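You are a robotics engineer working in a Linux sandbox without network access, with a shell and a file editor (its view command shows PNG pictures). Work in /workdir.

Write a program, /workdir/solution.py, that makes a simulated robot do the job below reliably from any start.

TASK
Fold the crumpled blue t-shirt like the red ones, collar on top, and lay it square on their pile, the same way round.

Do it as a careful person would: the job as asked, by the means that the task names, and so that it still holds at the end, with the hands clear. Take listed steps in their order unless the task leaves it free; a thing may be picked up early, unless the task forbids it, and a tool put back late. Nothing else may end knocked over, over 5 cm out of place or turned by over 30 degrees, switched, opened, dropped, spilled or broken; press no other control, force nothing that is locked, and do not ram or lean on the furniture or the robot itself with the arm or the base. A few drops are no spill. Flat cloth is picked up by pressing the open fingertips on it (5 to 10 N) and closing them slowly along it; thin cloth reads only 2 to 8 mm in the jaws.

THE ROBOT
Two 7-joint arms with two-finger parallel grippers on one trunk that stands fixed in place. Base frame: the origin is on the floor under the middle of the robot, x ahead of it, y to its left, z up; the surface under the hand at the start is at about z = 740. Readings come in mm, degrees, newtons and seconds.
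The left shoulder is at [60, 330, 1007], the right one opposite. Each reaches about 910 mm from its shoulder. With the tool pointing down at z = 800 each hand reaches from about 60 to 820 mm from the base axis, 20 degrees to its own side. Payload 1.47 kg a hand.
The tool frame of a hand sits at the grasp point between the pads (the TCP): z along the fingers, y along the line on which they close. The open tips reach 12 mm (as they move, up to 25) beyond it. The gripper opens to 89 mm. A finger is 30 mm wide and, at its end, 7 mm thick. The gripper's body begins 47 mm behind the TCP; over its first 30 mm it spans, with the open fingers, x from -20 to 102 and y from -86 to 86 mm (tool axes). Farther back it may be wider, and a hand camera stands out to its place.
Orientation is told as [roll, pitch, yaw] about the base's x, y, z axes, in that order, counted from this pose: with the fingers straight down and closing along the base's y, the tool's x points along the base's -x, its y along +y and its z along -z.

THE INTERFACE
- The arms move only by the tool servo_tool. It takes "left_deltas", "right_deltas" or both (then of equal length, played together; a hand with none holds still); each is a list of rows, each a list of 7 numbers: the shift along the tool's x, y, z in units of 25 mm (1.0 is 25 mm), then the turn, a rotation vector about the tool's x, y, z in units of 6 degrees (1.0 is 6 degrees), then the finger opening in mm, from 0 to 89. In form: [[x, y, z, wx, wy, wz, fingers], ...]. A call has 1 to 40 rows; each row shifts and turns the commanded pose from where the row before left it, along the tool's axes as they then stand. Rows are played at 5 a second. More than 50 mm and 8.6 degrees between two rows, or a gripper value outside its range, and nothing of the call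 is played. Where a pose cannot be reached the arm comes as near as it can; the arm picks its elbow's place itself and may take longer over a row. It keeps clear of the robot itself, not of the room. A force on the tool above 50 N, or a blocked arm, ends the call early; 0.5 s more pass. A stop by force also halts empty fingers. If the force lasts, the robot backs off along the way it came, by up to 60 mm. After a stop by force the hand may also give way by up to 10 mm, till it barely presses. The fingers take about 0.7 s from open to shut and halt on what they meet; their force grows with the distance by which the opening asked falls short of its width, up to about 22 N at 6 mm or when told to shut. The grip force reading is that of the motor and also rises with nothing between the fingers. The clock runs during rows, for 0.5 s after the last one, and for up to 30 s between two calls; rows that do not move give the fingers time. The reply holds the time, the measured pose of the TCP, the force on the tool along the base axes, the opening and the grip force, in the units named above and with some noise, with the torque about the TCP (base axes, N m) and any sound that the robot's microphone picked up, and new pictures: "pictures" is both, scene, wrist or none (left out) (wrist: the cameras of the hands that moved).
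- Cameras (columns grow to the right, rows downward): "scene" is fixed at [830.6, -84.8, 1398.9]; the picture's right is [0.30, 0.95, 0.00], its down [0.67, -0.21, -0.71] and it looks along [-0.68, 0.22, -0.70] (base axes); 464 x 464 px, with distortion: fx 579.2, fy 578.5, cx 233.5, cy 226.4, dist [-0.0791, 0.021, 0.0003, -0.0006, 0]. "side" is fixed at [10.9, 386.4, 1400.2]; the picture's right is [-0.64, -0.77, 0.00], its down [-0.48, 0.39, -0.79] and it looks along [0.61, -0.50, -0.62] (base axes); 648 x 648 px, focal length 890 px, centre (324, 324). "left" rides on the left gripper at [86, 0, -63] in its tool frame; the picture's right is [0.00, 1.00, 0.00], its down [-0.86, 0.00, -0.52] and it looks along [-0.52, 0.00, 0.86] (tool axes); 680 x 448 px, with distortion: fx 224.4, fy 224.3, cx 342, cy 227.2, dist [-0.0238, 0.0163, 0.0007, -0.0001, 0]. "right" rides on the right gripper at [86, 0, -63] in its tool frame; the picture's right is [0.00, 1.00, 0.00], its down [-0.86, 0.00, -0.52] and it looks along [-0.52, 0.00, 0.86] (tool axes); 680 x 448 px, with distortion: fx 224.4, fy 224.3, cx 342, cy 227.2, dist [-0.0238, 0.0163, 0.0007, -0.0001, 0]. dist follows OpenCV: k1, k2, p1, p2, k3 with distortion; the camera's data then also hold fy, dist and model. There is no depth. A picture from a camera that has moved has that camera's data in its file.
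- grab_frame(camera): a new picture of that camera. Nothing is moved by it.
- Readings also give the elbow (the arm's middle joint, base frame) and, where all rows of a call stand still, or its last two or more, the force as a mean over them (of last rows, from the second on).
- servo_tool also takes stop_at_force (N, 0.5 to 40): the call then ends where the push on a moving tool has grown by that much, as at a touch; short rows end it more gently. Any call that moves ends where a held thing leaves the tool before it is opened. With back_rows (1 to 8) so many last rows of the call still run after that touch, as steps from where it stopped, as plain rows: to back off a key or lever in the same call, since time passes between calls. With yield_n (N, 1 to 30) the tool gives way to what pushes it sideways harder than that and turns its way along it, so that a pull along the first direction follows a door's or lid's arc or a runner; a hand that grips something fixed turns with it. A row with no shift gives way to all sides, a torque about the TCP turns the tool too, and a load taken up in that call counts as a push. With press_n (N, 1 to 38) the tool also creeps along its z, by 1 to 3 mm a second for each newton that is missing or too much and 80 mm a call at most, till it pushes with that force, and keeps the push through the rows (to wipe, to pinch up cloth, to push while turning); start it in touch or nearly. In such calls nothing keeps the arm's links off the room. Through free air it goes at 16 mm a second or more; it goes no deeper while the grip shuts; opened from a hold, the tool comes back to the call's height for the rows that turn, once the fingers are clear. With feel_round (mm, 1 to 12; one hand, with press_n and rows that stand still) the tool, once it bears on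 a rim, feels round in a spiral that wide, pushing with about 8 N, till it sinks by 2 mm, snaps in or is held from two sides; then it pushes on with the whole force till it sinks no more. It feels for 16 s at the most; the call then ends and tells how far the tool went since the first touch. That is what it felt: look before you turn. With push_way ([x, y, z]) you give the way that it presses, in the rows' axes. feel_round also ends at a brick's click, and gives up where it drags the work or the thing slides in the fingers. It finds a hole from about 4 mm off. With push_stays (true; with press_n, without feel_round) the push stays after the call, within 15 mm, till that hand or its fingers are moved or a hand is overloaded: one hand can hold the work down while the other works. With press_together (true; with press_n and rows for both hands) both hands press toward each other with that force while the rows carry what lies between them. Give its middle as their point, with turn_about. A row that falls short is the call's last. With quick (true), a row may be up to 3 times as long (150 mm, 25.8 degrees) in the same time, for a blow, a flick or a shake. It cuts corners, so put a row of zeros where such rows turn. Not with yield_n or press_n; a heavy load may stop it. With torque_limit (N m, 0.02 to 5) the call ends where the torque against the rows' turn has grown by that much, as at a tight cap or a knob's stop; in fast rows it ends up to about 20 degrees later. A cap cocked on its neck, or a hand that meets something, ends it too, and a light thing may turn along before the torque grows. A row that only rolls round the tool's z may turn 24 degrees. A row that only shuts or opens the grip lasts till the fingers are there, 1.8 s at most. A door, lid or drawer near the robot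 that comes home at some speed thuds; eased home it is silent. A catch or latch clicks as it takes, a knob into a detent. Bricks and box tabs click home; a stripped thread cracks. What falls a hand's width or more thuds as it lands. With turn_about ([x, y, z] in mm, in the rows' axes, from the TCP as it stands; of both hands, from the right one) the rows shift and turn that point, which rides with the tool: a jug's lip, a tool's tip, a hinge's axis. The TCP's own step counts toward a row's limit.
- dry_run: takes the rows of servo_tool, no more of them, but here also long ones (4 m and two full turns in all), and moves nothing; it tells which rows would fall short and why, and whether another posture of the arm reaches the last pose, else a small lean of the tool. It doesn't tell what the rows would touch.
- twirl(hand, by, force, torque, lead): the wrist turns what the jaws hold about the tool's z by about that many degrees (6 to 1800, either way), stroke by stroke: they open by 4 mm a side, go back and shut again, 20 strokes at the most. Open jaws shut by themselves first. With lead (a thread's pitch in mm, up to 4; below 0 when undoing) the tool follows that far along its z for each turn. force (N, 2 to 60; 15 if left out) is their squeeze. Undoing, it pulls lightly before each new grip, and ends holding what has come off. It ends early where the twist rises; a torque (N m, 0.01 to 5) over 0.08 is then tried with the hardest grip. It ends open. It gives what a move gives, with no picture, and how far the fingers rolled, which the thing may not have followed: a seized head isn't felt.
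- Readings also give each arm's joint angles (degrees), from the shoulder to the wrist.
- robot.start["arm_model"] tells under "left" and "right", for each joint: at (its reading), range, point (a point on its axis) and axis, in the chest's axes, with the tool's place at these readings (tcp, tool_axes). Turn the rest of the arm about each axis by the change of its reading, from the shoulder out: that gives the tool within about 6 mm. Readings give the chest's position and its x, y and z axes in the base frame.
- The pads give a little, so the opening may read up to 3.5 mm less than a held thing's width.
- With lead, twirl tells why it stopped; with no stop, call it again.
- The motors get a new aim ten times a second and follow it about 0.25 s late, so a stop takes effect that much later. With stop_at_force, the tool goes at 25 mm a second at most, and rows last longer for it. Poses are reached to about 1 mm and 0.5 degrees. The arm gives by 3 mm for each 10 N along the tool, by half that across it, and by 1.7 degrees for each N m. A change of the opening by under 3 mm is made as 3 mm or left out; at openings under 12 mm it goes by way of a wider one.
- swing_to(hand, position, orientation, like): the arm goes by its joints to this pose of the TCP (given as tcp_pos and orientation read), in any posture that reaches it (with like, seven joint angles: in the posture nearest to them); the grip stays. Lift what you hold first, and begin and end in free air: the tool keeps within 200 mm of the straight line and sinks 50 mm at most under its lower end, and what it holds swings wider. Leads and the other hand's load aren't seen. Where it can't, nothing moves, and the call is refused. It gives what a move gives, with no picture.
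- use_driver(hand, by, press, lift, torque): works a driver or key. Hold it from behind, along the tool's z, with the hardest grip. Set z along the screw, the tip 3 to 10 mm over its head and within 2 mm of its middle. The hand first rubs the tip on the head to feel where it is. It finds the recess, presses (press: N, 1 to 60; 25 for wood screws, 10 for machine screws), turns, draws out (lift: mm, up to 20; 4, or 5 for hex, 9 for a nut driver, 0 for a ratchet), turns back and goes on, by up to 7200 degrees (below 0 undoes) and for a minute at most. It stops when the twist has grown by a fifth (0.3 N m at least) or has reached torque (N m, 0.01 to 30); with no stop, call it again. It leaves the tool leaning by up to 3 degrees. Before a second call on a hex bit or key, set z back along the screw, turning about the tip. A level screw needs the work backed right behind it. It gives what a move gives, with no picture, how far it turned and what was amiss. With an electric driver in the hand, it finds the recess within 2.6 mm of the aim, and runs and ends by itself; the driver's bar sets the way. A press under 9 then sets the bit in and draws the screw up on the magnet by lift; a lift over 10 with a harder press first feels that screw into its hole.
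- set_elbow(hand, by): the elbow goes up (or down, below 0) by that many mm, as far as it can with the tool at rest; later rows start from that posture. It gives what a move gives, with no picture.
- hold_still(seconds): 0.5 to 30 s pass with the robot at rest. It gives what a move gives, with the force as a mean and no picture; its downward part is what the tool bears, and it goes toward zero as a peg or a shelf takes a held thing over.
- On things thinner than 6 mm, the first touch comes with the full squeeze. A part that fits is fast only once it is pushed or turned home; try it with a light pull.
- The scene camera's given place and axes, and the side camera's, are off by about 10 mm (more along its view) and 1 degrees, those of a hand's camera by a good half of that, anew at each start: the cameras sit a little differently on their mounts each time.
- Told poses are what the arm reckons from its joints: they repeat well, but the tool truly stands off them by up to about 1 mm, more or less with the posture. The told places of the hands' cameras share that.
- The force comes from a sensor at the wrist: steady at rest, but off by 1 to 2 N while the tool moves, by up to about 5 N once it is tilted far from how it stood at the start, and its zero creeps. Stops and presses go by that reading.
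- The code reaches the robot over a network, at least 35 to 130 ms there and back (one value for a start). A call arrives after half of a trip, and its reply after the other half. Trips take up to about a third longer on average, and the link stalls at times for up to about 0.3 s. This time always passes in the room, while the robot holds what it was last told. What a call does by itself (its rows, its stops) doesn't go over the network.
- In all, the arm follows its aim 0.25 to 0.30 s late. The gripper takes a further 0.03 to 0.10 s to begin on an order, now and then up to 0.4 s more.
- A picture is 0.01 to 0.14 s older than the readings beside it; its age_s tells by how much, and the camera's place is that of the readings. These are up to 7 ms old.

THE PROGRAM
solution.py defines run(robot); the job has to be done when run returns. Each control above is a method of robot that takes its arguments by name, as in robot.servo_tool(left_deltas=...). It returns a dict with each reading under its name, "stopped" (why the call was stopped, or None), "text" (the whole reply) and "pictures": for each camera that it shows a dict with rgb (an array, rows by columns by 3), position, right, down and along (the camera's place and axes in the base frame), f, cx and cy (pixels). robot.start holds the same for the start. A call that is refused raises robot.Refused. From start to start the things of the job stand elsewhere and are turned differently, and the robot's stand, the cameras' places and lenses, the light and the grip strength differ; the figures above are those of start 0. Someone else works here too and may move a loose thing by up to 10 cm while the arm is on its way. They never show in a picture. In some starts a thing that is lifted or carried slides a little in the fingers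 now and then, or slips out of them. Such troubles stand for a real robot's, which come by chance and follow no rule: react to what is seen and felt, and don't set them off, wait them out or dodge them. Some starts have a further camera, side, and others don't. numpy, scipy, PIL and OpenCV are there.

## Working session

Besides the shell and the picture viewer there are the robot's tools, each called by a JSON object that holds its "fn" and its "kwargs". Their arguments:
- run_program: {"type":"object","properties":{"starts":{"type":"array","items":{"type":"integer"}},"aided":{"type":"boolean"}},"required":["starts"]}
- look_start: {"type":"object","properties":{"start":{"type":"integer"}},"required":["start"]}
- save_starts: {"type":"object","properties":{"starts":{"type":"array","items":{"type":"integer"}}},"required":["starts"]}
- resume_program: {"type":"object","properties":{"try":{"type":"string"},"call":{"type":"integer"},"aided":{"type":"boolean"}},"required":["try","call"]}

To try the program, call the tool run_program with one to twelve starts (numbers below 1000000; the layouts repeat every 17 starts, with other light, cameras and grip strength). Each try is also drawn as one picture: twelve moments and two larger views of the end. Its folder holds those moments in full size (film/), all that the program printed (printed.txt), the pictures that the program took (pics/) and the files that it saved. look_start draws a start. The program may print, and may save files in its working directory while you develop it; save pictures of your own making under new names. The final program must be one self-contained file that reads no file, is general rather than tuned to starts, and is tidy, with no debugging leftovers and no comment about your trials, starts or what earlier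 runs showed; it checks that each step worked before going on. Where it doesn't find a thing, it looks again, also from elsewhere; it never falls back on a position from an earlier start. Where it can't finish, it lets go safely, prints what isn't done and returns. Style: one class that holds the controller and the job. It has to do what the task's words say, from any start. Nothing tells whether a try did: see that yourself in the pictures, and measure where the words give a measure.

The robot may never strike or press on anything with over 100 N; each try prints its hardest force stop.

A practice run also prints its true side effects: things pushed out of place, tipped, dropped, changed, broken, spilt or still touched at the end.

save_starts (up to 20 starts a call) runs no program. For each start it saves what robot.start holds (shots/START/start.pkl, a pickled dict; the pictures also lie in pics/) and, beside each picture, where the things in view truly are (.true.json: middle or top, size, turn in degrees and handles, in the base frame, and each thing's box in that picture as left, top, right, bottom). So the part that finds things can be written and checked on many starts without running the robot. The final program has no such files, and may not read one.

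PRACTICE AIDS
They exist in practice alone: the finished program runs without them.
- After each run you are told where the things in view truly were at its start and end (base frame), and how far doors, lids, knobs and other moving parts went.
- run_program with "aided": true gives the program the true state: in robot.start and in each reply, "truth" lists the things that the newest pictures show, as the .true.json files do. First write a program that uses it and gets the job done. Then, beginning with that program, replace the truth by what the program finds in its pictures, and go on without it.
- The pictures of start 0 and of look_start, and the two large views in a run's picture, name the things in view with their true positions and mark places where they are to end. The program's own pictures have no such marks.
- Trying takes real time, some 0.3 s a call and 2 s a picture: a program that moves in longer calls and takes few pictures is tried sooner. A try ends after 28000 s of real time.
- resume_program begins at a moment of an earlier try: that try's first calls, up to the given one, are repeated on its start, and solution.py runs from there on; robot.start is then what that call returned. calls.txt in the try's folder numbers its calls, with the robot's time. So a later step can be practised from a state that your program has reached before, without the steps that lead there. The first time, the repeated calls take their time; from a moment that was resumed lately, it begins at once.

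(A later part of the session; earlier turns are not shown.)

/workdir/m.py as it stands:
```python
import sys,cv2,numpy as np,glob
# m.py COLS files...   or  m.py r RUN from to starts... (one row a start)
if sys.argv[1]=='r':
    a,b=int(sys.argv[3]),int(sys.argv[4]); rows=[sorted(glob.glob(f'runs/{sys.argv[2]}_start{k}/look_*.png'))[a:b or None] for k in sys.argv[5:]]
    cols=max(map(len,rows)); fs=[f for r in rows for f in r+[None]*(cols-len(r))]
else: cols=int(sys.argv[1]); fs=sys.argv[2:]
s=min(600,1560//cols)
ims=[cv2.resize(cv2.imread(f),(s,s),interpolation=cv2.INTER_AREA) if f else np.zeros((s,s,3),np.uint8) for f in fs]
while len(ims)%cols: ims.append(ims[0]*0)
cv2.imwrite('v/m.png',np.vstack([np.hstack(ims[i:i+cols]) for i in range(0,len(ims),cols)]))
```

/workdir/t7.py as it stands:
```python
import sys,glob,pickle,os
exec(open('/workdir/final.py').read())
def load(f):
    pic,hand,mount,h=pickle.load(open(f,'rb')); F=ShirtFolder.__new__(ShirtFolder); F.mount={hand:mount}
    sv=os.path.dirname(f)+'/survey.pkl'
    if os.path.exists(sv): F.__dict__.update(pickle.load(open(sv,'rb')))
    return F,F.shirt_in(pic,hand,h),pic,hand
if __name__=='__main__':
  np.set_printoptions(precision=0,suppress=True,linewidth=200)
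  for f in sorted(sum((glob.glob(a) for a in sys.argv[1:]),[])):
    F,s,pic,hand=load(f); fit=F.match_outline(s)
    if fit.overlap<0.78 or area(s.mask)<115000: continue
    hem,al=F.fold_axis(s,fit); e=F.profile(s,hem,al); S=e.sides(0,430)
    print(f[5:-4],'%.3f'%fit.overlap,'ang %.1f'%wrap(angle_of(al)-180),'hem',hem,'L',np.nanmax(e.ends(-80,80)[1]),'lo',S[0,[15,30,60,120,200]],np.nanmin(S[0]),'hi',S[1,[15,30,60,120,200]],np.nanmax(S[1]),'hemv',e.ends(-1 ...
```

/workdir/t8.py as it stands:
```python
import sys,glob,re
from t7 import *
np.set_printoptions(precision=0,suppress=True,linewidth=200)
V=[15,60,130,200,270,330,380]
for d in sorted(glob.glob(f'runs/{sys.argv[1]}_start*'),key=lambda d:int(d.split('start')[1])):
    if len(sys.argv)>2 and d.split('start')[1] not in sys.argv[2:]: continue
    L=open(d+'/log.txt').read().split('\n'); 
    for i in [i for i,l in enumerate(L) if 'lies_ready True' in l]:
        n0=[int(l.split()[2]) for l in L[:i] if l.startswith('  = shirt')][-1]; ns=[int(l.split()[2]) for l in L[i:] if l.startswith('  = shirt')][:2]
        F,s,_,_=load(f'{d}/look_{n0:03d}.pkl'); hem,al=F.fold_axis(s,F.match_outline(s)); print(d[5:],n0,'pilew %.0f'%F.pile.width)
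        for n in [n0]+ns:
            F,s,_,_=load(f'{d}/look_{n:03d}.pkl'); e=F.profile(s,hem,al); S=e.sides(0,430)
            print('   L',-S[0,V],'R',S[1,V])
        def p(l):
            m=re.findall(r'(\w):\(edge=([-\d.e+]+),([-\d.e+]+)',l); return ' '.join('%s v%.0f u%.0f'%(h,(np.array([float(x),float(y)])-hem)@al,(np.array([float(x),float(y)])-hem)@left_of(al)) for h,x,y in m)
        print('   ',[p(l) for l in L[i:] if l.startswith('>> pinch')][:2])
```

View /workdir/v/m.png

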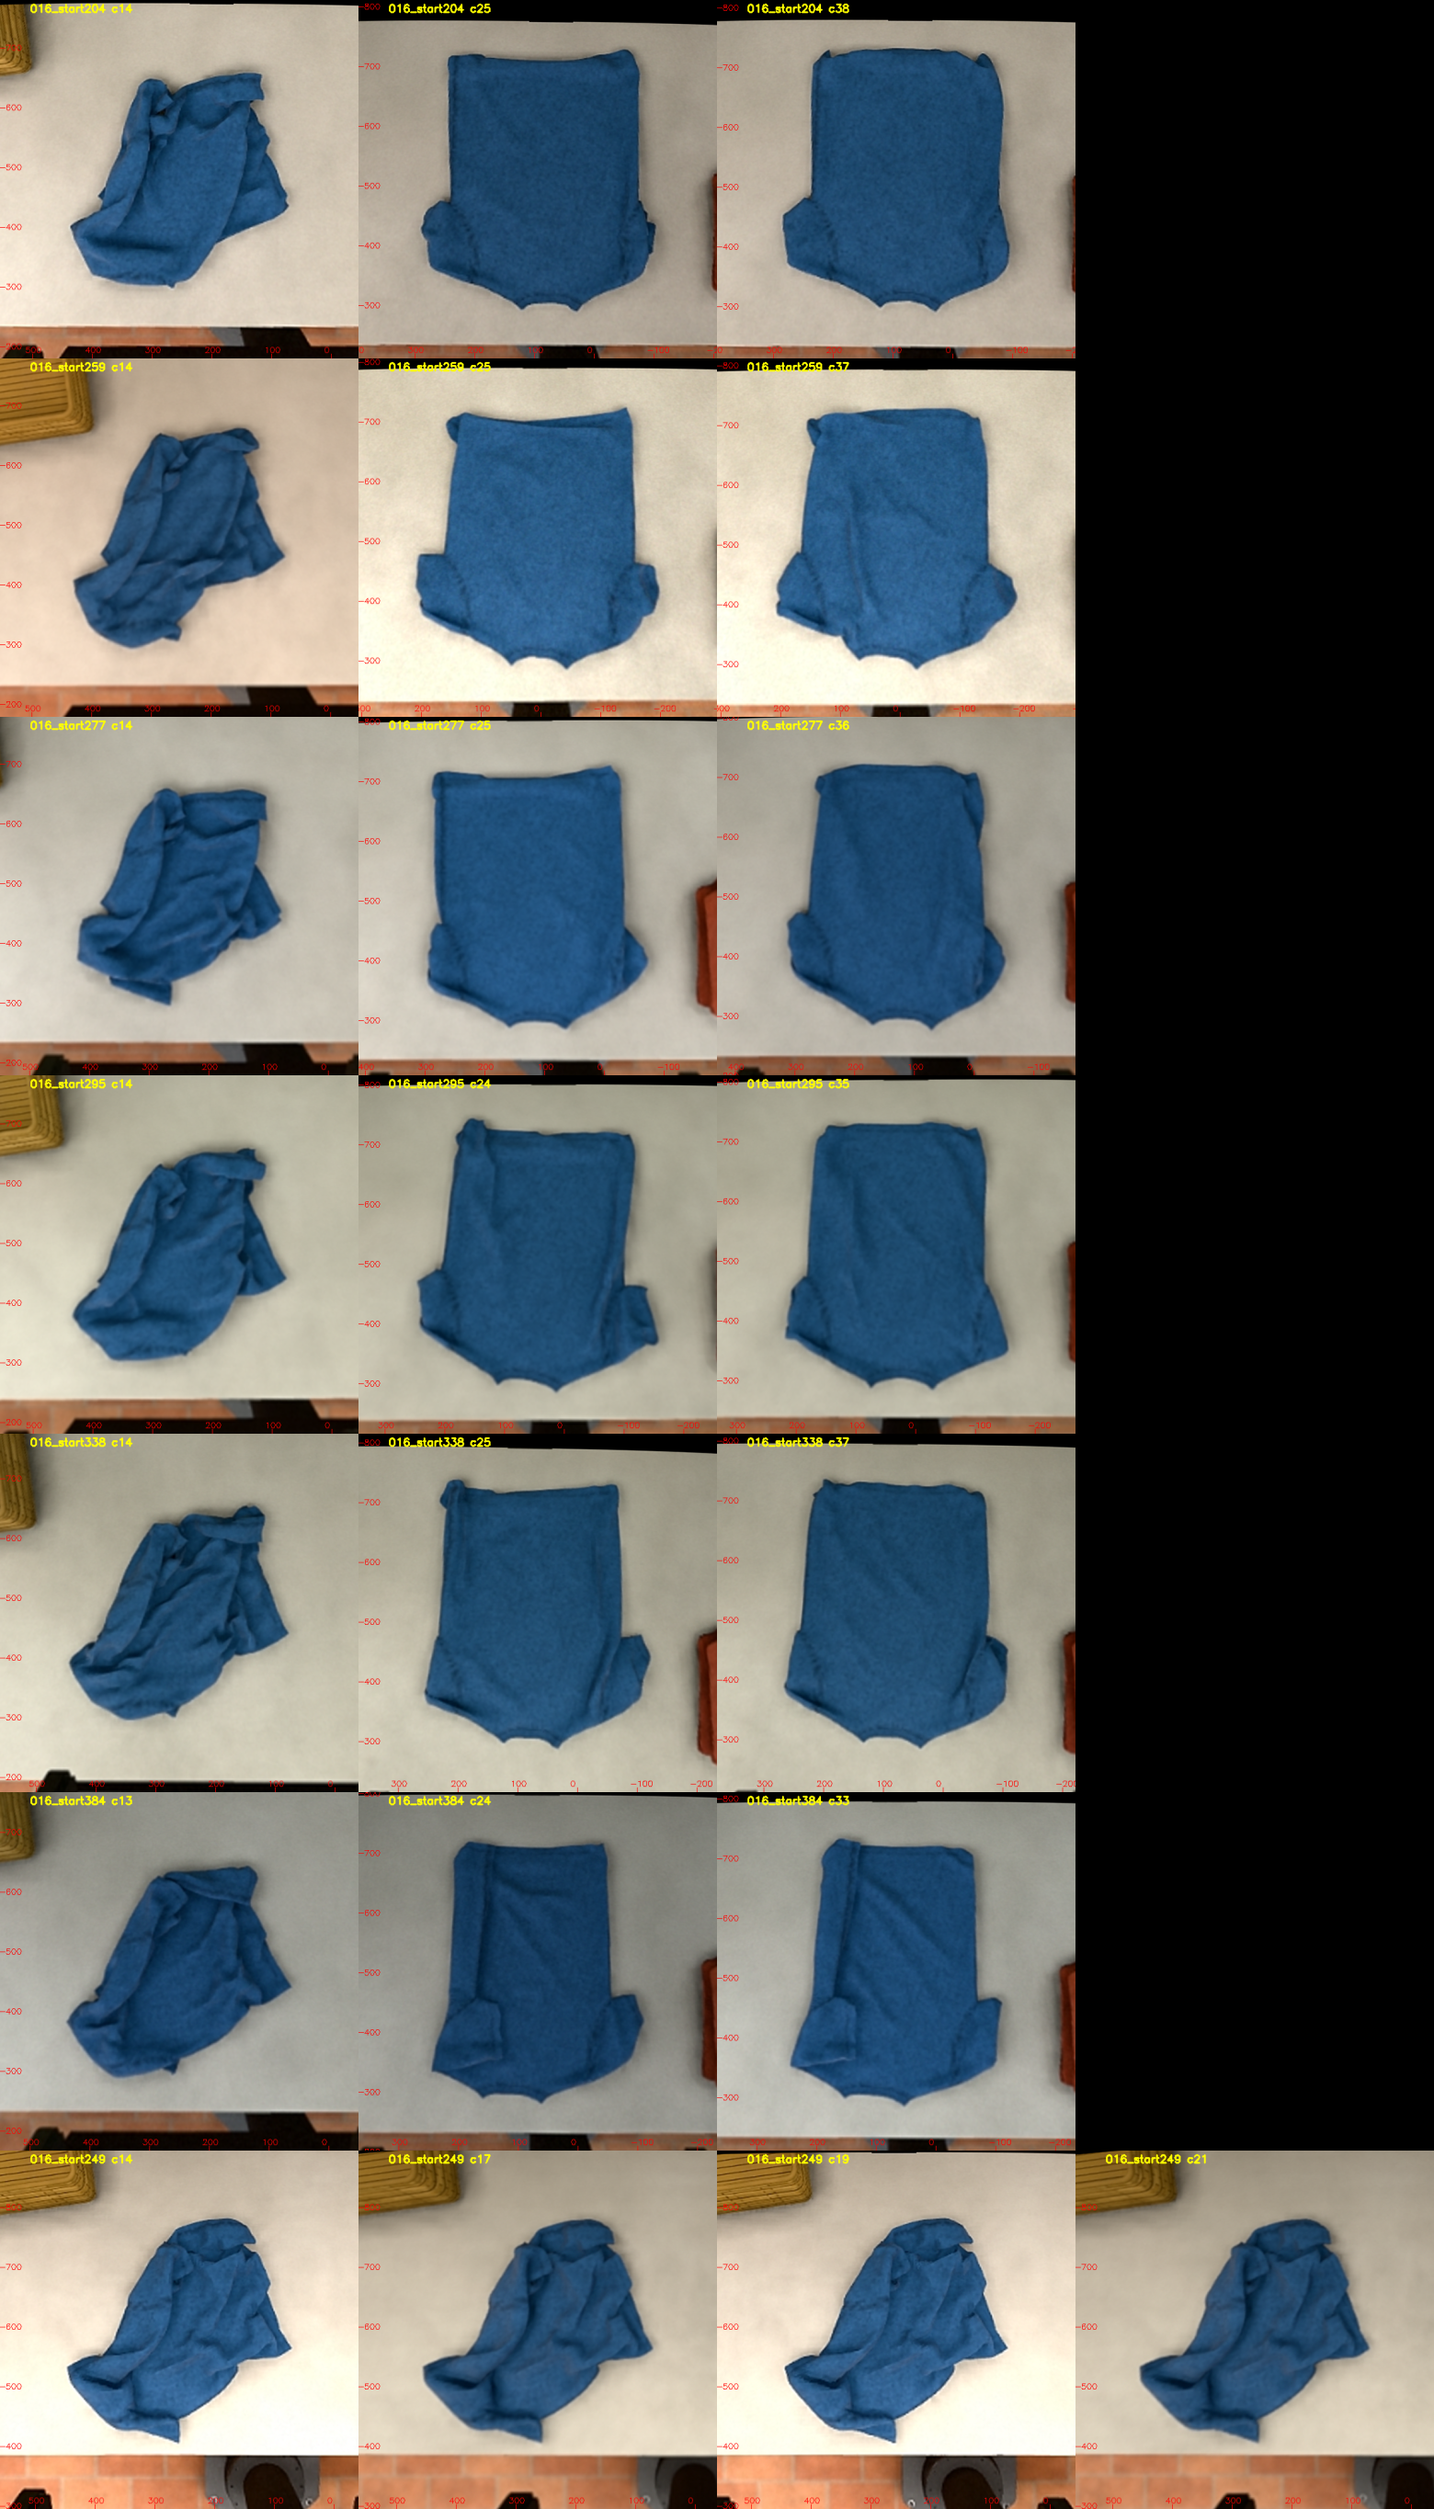

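```bash
cd /workdir && python3 m.py r 016 -5 0 222 240 313 354 373; python3 t8.py 016; python3 t9.py 016; for k in 222 240 313 354 373; do echo $k $(grep TRUTH runs/016_start$k/log.txt | tail -5 | awk '{print $(NF-1),$NF}') $(grep SIDE runs/016_start$k/log.txt | cut -c1-22); done
```

```text
016_start222 26 pilew 176
   L [154. 151. 156. 154. 169. 184. 146.] R [163. 160. 155. 155. 196. 190. 156.]
   L [154. 151. 156. 154. 167. 184. 142.] R [83. 84. 83. 85. 88. 93. 98.]
   L [nan 83. 84. 84. 87. 86. 89.] R [nan 18. 83. 85. 88. 93. 96.]
    ['r v296 u215 l v22 u163', 'l v296 u-186 r v22 u-154']
016_start240 25 pilew 176
   L [155. 155. 158. 159. 202. 196. 140.] R [156. 158. 157. 156. 193. 203. 144.]
   L [157. 153. 156. 159. 202. 196. 130.] R [ 80.  84.  87.  86.  87.  93. 100.]
   L [ 66.  71.  84.  87.  87.  96. 101.] R [ 80.  84.  87.  86.  87.  95. 100.]
    ['r v270 u195 l v22 u160', 'l v270 u-206 r v22 u-158']
016_start313 25 pilew 178
   L [147. 151. 155. 157. 170. 184. 120.] R [160. 158. 156. 152. 168. 185. 139.]
   L [147. 149. 153. 155. 168. 180. 112.] R [90. 90. 86. 80. 80. 87. 83.]
   L [83. 70. 77. 79. 79. 80. 78.] R [32. 88. 86. 80. 82. 87. 83.]
    ['r v307 u187 l v22 u161', 'l v296 u-187 r v22 u-148']
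016_start354 25 pilew 178
   L [155. 151. 155. 158. 205. 221. 149.] R [156. 154. 154. 154. 174. 199. 161.]
   L [157. 151. 155. 157. 207. 213. 129.] R [82. 82. 84. 86. 89. 93. 99.]
   L [77. 83. 87. 91. 88. 92. 94.] R [82. 82. 84. 86. 89. 93. 97.]
    ['r v300 u199 l v22 u156', 'l v310 u-224 r v22 u-157']
016_start373 25 pilew 176
   L [160. 145. 149. 159. 204. 186. 121.] R [153. 153. 152. 150. 197. 225. 151.]
   L [160. 145. 149. 158. 204. 184. 111.] R [75. 76. 76. 78. 79. 85. 86.]
   L [86. 83. 91. 92. 84. 90. 89.] R [73. 76. 76. 78. 79. 85. 86.]
    ['r v332 u227 l v22 u155', 'l v270 u-206 r v22 u-160']
222 table [207. 243.] pile [188. 202.] a-1 fill 0.80 mid [-117.   -7.] | out R [ 12. -60.  nan  nan] L [-12. -28.  nan  nan] near [86. 83. 96.] far [-157. -152. -143. -136. -159.] | seen [-1.  0.] -0.0
240 table [216. 225.] pile [227. 246.] a-6 fill 0.84 mid [-18.   2.] | out R [-10.  14.   6. -22.] L [18. 20. 16. 10.] near [15. 25.  2.] far [-36. -20. -13.  -8. -10.] | seen [0. 3.] 0.0
354 table [188. 218.] pile [190. 223.] a0 fill 0.92 mid [-4.  3.] | out R [-2. -4. -6. -2.] L [ 2. -2. -4.  0.] near [-4. -1. -4.] far [-12.  -6. -15. -16. -20.] | seen [-1.  5.] 0.0
373 table [186. 228.] pile [190. 228.] a-1 fill 0.89 mid [1. 8.] | out R [-14. -10.  -6. -12.] L [-2.  2.  8. -2.] near [-4. -1. -8.] far [-12.  -4. -13. -12. -16.] | seen [0. 5.] 0.0
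222 0.5 784.0 0.5 784.0 0.5 784.0 0.26 794.0 0.26 825.0 SIDE a 0.26 825.0 [
240 0.91 769.0 0.72 780.0 0.5 781.0 0.31 793.0 0.36 830.0 SIDE a 0.36 830.0 [ SIDE b 0.35 828.0 [
313 0.47 780.0 0.47 780.0 0.47 780.0 0.25 784.0 0.23 830.0 SIDE a 0.23 830.0 [ SIDE b 0.23 830.0 [
354 0.93 773.0 0.72 773.0 0.51 781.0 0.28 780.0 0.28 820.0 SIDE a 0.28 820.0 [ SIDE b 0.28 815.0 [
373 0.92 765.0 0.69 765.0 0.49 783.0 0.27 799.0 0.28 835.0 SIDE a 0.28 835.0 [
```

View /workdir/v/m.png

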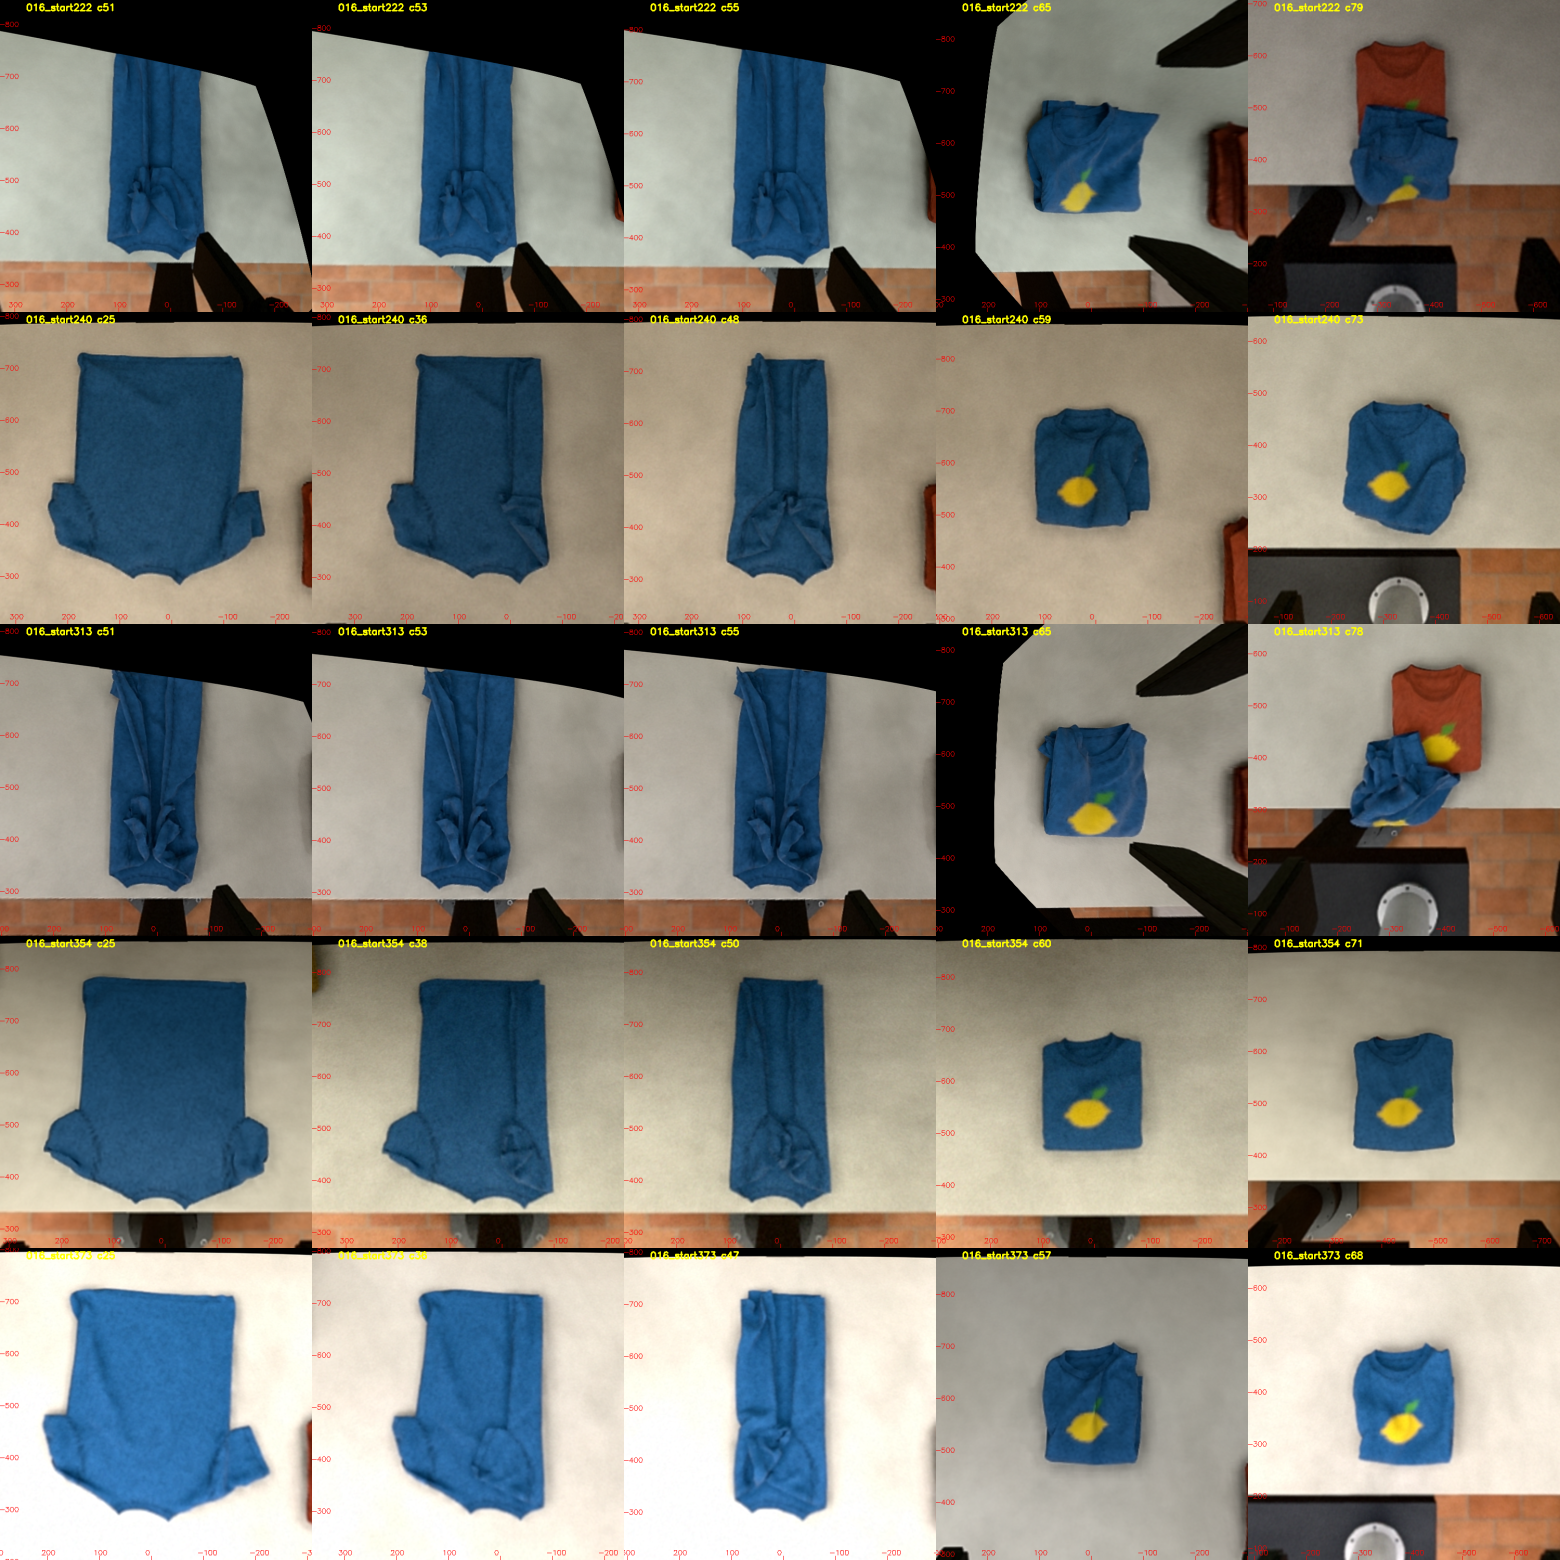

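```bash
cd /workdir && sed -n '/lies_ready True/,$p' runs/016_start313/log.txt | grep -vE "^  = |TRUTH|^>>" | cut -c1-260 | sed -n '5,50p'; for k in 240 354 373 204 249; do echo; grep "  J " runs/016_start$k/log.txt; done
```

```text
30 t=89.0 re=1195 n8 l 697,-37,780 o23,35,155 F-0,-0,-0 w2.7| r 408,-25,789 o-29,30,170 F0,0,0 w3.1| 
31 t=90.5 re=1228 n4 l 678,-3,850 o23,34,155 F-0,0,0 w25.5| 
32 t=92.6 re=1272 n7 l 400,420,1024 o0,0,180 F-1,-0,0 w88.4| 
33 t=94.9 re=1320 n8 r 414,-1,779 o35,15,-177 F0,0,0 w3.1| 
34 t=96.5 re=1340 n5 r 401,33,850 o35,15,-177 F0,-0,0 w26.5| 
35 t=99.3 re=1343 n6 l 459,11,1187 o-0,14,-180 F-0,-0,-0 w88.4| r 400,-370,1025 o0,-0,180 F-0,0,0 w88.7| 
  J swing_to 36 -124,-2,167,82,-9,87,43 | -6,-27,-1,133,-1,74,-6
  J grab_frame 37 -124,-2,167,82,-9,87,43 | -6,-27,-1,133,-1,74,-6
38 t=106.8 re=1357 n8 l 444,196,843 o4,16,179 F-0,-0,0 w47.9| r 700,148,841 o4,24,-151 F0,0,-1 w47.9| 
39 t=108.8 re=1372 n6 l 446,194,769 o4,16,179 F-1,0,4 w47.9| r 702,149,770 o4,24,-151 F0,0,1 w47.9| 
40 t=109.7 re=1382 n1 l 446,194,769 o4,16,179 F-1,0,4 w47.9| r 701,149,769 o4,24,-151 F0,-0,1 w47.9| 
41 t=110.5 re=1392 n1 l 446,194,769 o4,16,179 F-1,0,4 w47.9| r 701,149,768 o4,24,-151 F0,0,1 w47.9| 
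42 t=111.4 re=1402 n1 l 446,194,769 o4,16,179 F-1,0,4 w47.9| r 701,149,768 o4,24,-151 F-1,-0,3 w47.9| 
43 t=118.4 re=1486 n6 l 445,170,772 o4,16,179 F-2,0,7 w4.1| r 714,128,770 o4,24,-150 F0,0,5 w3.7| 
44 t=120.9 re=1518 n8 l 422,44,796 o29,32,-173 F0,0,1 w3.1| r 701,55,783 o-23,35,-159 F-1,-0,0 w3.1| 
45 t=122.6 re=1534 n4 r 680,21,853 o-23,35,-159 F-0,0,1 w26.5| 
46 t=125.0 re=1554 n7 r 401,-421,1024 o-0,0,-180 F-0,-0,-0 w88.7| 
47 t=127.4 re=1581 n8 l 426,20,785 o-36,15,174 F-0,0,0 w2.7| 
48 t=129.1 re=1596 n5 l 410,-13,856 o-36,15,174 F-0,0,-0 w25.8| 
49 t=131.3 re=1601 n4 l 434,-1,1055 o-16,15,177 F-0,0,0 w88.7| r 401,-387,1024 o-0,0,-180 F0,0,0 w88.7|  !!left hand out of reach, approached as far as the arm can: row 3 (row 3: joint 5, 6 at its end (1 is at the shoulder); short by 35.0 mm and 4.0 degrees)
  J swing_to 50 60,45,-24,42,175,-94,-138 | -10,-26,0,132,0,74,-10
  J grab_frame 51 60,45,-24,42,175,-94,-138 | -10,-26,0,132,0,74,-10
52 t=136.2 re=1609 n3 l 435,1,1065 o-14,16,177 F-0,0,0 w88.7| r 400,-378,1025 o-0,0,-180 F-0,0,0 w88.7|  !!left hand out of reach, approached as far as the arm can: row 2 (row 2: joint 5, 6 at its end (1 is at the shoulder); short by 58.0 mm and 6.0 degrees)
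  J grab_frame 53 59,44,-23,41,175,-95,-139 | -9,-26,1,133,1,74,-9
54 t=137.5 re=1612 n3 l 436,3,1074 o-13,16,177 F-0,0,0 w88.7| r 400,-375,1024 o-0,0,-180 F0,0,0 w88.7|  !!left hand out of reach, approached as far as the arm can: row 2 (row 2: joint 5, 6 at its end (1 is at the shoulder); short by 54.0 mm and 6.0 degrees)
  J grab_frame 55 58,43,-23,42,175,-94,-140 | -9,-26,1,133,1,74,-8
56 t=141.6 re=1619 n7 l 324,77,842 o3,-4,-92 F-0,0,0 w47.9| r 316,-54,841 o-4,-4,88 F-0,0,0 w47.6| 
57 t=143.6 re=1631 n6 l 325,77,766 o4,-4,-92 F-0,-0,2 w47.9| r 316,-54,765 o-4,-4,88 F-1,-1,4 w47.9| 
58 t=144.4 re=1640 n1 l 325,77,766 o4,-4,-92 F-0,-1,5 w48.3| r 316,-54,765 o-4,-4,88 F-1,-1,4 w47.9| 
59 t=151.2 re=1705 n6 l 350,76,769 o4,-4,-92 F0,-1,6 w8.8| r 340,-55,768 o-4,-4,88 F-1,-0,4 w4.1| 
60 t=154.7 re=1769 n14 l 496,76,912 o0,-8,-92 F-1,-0,0 w3.1| r 494,-67,915 o0,-8,88 F-0,0,0 w4.1| 
61 t=156.3 re=1800 n8 l 578,74,877 o0,-8,-92 F-0,-0,0 w3.1| r 595,-70,872 o0,-8,88 F-0,1,0 w4.1|  !!left hand out of reach, approached as far as the arm can: row 4 (row 4: the arm is stretched; short by 18.0 mm and 0.0 degrees)
62 t=157.7 re=1823 n6 l 578,74,878 o0,-8,-92 F-1,0,0 w29.9| r 602,-70,873 o0,-8,88 F-0,-0,0 w29.9|  !!left hand out of reach, approached as far as the arm can: row 1 (row 1: the arm is stretched; short by 7.0 mm and 0.0 degrees)
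63 t=159.4 re=1831 n6 l 575,75,894 o0,-8,-92 F-0,-0,0 w88.7| r 561,-130,921 o-2,-6,106 F-0,0,0 w88.4|  !!left hand out of reach, approached as far as the arm can: row 2 (row 2: joint 6 at its end (1 is at the shoulder); short by 61.0 mm and 18.0 degrees)
  J swing_to 64 11,75,83,30,110,-94,-50 | 21,14,-2,108,8,56,89
  J grab_frame 65 11,75,83,30,110,-94,-50 | 21,14,-2,108,8,56,89
66 t=165.8 re=1846 n6 l 580,86,846 o13,0,180 F-1,-0,0 w63.6| r 581,-98,848 o-14,0,-180 F-0,0,0 w63.6| 
67 t=168.6 re=1877 n6 l 580,80,770 o14,0,180 F-1,-0,1 w63.9| r 581,-84,770 o-14,0,-180 F-0,0,1 w63.6| 
68 t=169.4 re=1886 n1 l 580,80,769 o14,0,180 F-1,-0,1 w63.9| r 580,-84,768 o-14,0,-180 F-0,0,1 w63.6| 
69 t=170.3 re=1897 n1 l 580,80,768 o14,0,180 F-1,-0,3 w63.9| r 580,-84,768 o-14,0,-180 F-1,0,2 w63.6| 
70 t=171.2 re=1908 n1 l 580,80,768 o13,0,180 F-1,-0,4 w63.9| r 580,-84,768 o-14,0,-180 F0,0,4 w63.6| 
71 t=174.0 re=1960 n6 l 581,48,771 o14,0,-180 F0,-1,15 w10.5| r 584,-54,772 o-14,0,180 F-1,-3,14 w7.5| 
72 t=176.9 re=1991 n11 l 471,60,1033 o30,8,-178 F-1,-0,-0 w9.5| r 470,-65,1032 o-30,8,178 F-0,0,0 w6.5| 
73 t=179.7 re=2021 n10 l 320,-277,1034 o31,13,-177 F-1,-1,0 w9.5| r 316,-413,1031 o-31,13,176 F0,1,0 w6.5|  !!left hand out of reach, approached as far as the arm can: row 9 (row 9: the arm is stretched; short by 14.0 mm and 0.0 degrees)
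74 t=181.0 re=2036 n11 l 322,-278,1029 o31,13,-177 F-1,-3,-0 w9.9| r 327,-422,1013 o-31,12,177 F-0,3,0 w6.5|  !!left hand out of reach, approached as far as the arm can: row 1 (row 1: the arm is stretched; short by 21.0 mm and 1.0 degrees)
75 t=182.8 re=2055 n5 l 322,-222,1090 o31,13,-177 F0,-0,0 w24.1| r 327,-477,1073 o-30,12,177 F-0,1,0 w24.5| 

  J grab_frame 2 11,-28,-13,133,-6,74,1 | -4,-38,-6,117,-1,87,-8
  J grab_frame 4 9,-27,-17,132,-8,74,-4 | 3,-4,40,87,-7,86,43
  J grab_frame 14 12,-23,6,107,-2,83,18 | -12,-27,8,133,4,74,-6
  J grab_frame 25 30,-4,13,88,-9,85,42 | -33,-31,26,133,13,75,-14
  J grab_frame 36 -72,-50,62,83,48,102,5 | -10,-27,7,133,3,74,-5
  J swing_to 47 -63,-38,69,84,34,94,13 | -2,-26,0,133,-0,74,-2
  J grab_frame 48 -63,-38,69,84,34,94,13 | -2,-26,0,133,-0,74,-2
  J swing_to 58 -14,21,70,70,-31,93,49 | -2,-27,0,133,-0,74,-2
  J grab_frame 59 -14,21,70,70,-31,93,49 | -2,-27,0,133,-0,74,-2
  J swing_to 72 -12,-25,-0,132,0,74,-12 | -15,-48,5,122,6,92,-10
  J grab_frame 73 -12,-25,-0,132,0,74,-12 | -15,-48,5,122,6,92,-10
  J grab_frame 75 15,23,37,128,12,14,127 | -18,-34,-6,132,-3,82,-22
  J grab_frame 79 19,22,34,128,16,15,124 | -18,-34,-6,132,-3,82,-22

  J grab_frame 2 3,-25,9,132,4,73,10 | 30,-16,-45,96,-8,82,-14
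  J grab_frame 4 -3,-27,-3,133,-2,74,-5 | 43,3,-18,81,-5,83,25
  J grab_frame 14 -1,-12,15,97,-0,81,14 | 27,-31,-27,132,-14,76,6
  J grab_frame 25 -14,-27,6,133,3,74,-9 | 42,9,-2,72,-8,87,40
  J swing_to 36 40,11,0,70,-9,89,39 | 136,32,-150,132,16,76,-22
  J swing_to 37 40,12,0,70,-9,89,40 | -6,-27,-0,133,-0,73,-7
  J grab_frame 38 40,12,0,70,-9,89,40 | -6,-27,-0,133,-0,73,-7
  J swing_to 49 95,28,-82,70,24,91,22 | -6,-26,-0,132,-0,74,-6
  J grab_frame 50 95,28,-82,70,24,91,22 | -6,-26,-0,132,-0,74,-6
  J swing_to 59 89,26,-74,67,20,90,23 | -7,-27,0,133,-0,73,-7
  J grab_frame 60 89,26,-74,67,20,90,23 | -7,-27,0,133,-0,73,-7
  J grab_frame 71 32,-32,-30,132,-16,76,9 | -15,-18,-2,103,4,82,-17
  J grab_frame 73 50,47,-5,79,33,40,114 | -19,0,-9,100,0,79,-28
  J grab_frame 77 50,46,-6,80,34,40,112 | -22,0,-6,100,0,79,-28

  J grab_frame 2 13,-28,-10,133,-5,74,6 | 17,-46,-20,118,-14,91,-1
  J grab_frame 4 11,-28,-14,133,-7,74,0 | 24,-13,18,97,-6,85,42
  J grab_frame 14 14,-23,4,107,-2,83,18 | 6,-26,-11,132,-5,74,-2
  J grab_frame 25 4,-27,-9,132,-4,74,-3 | 26,0,20,84,-10,86,46
  J swing_to 35 -34,-29,22,133,11,75,-18 | -46,-0,92,84,-10,85,46
  J grab_frame 36 -34,-29,22,133,11,75,-18 | -46,-0,92,84,-10,85,46
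  J swing_to 46 60,-47,-48,131,-33,86,26 | -131,-1,176,82,-10,87,45
  J grab_frame 47 60,-47,-48,131,-33,86,26 | -131,-1,176,82,-10,87,45
  J swing_to 56 43,15,-6,65,-7,89,37 | -7,-27,0,133,-0,74,-6
  J grab_frame 57 43,15,-6,65,-7,89,37 | -7,-27,0,133,-0,74,-6
  J grab_frame 68 -30,-28,19,133,10,74,-16 | -21,-47,2,122,6,92,-19
  J grab_frame 70 -75,-39,124,114,76,45,92 | -25,-30,-6,128,-3,81,-30

  J grab_frame 2 -12,-21,-10,128,-4,73,-21 | 8,-32,3,114,-1,85,11
  J grab_frame 4 1,-12,26,96,-1,83,27 | 7,-27,-0,133,-0,74,7
  J grab_frame 14 -2,-24,16,107,3,83,13 | 13,-26,-5,132,-2,74,9
  J grab_frame 25 12,-12,22,96,-3,84,33 | -5,-27,10,133,5,74,2
  J grab_frame 38 16,-12,18,97,-4,83,35 | 3,-28,3,134,2,73,6

  J grab_frame 2 -0,-27,-4,133,-2,74,-3 | 16,-21,-20,104,-6,82,-3
  J grab_frame 4 -0,-27,-5,133,-2,74,-4 | 31,15,8,65,-11,89,38
  J grab_frame 14 8,-2,7,87,-3,82,15 | 2,-27,-8,133,-3,74,-3
  J grab_frame 17 -11,-27,4,133,2,74,-8 | 24,21,20,57,-17,92,40
  J grab_frame 19 -7,-8,14,93,0,80,7 | -1,-27,-5,133,-3,74,-4
  J grab_frame 21 -10,-27,3,133,2,74,-8 | 22,23,24,55,-18,94,41
  J grab_frame 23 -6,-7,14,92,-1,81,8 | -1,-27,-5,133,-2,74,-5
```

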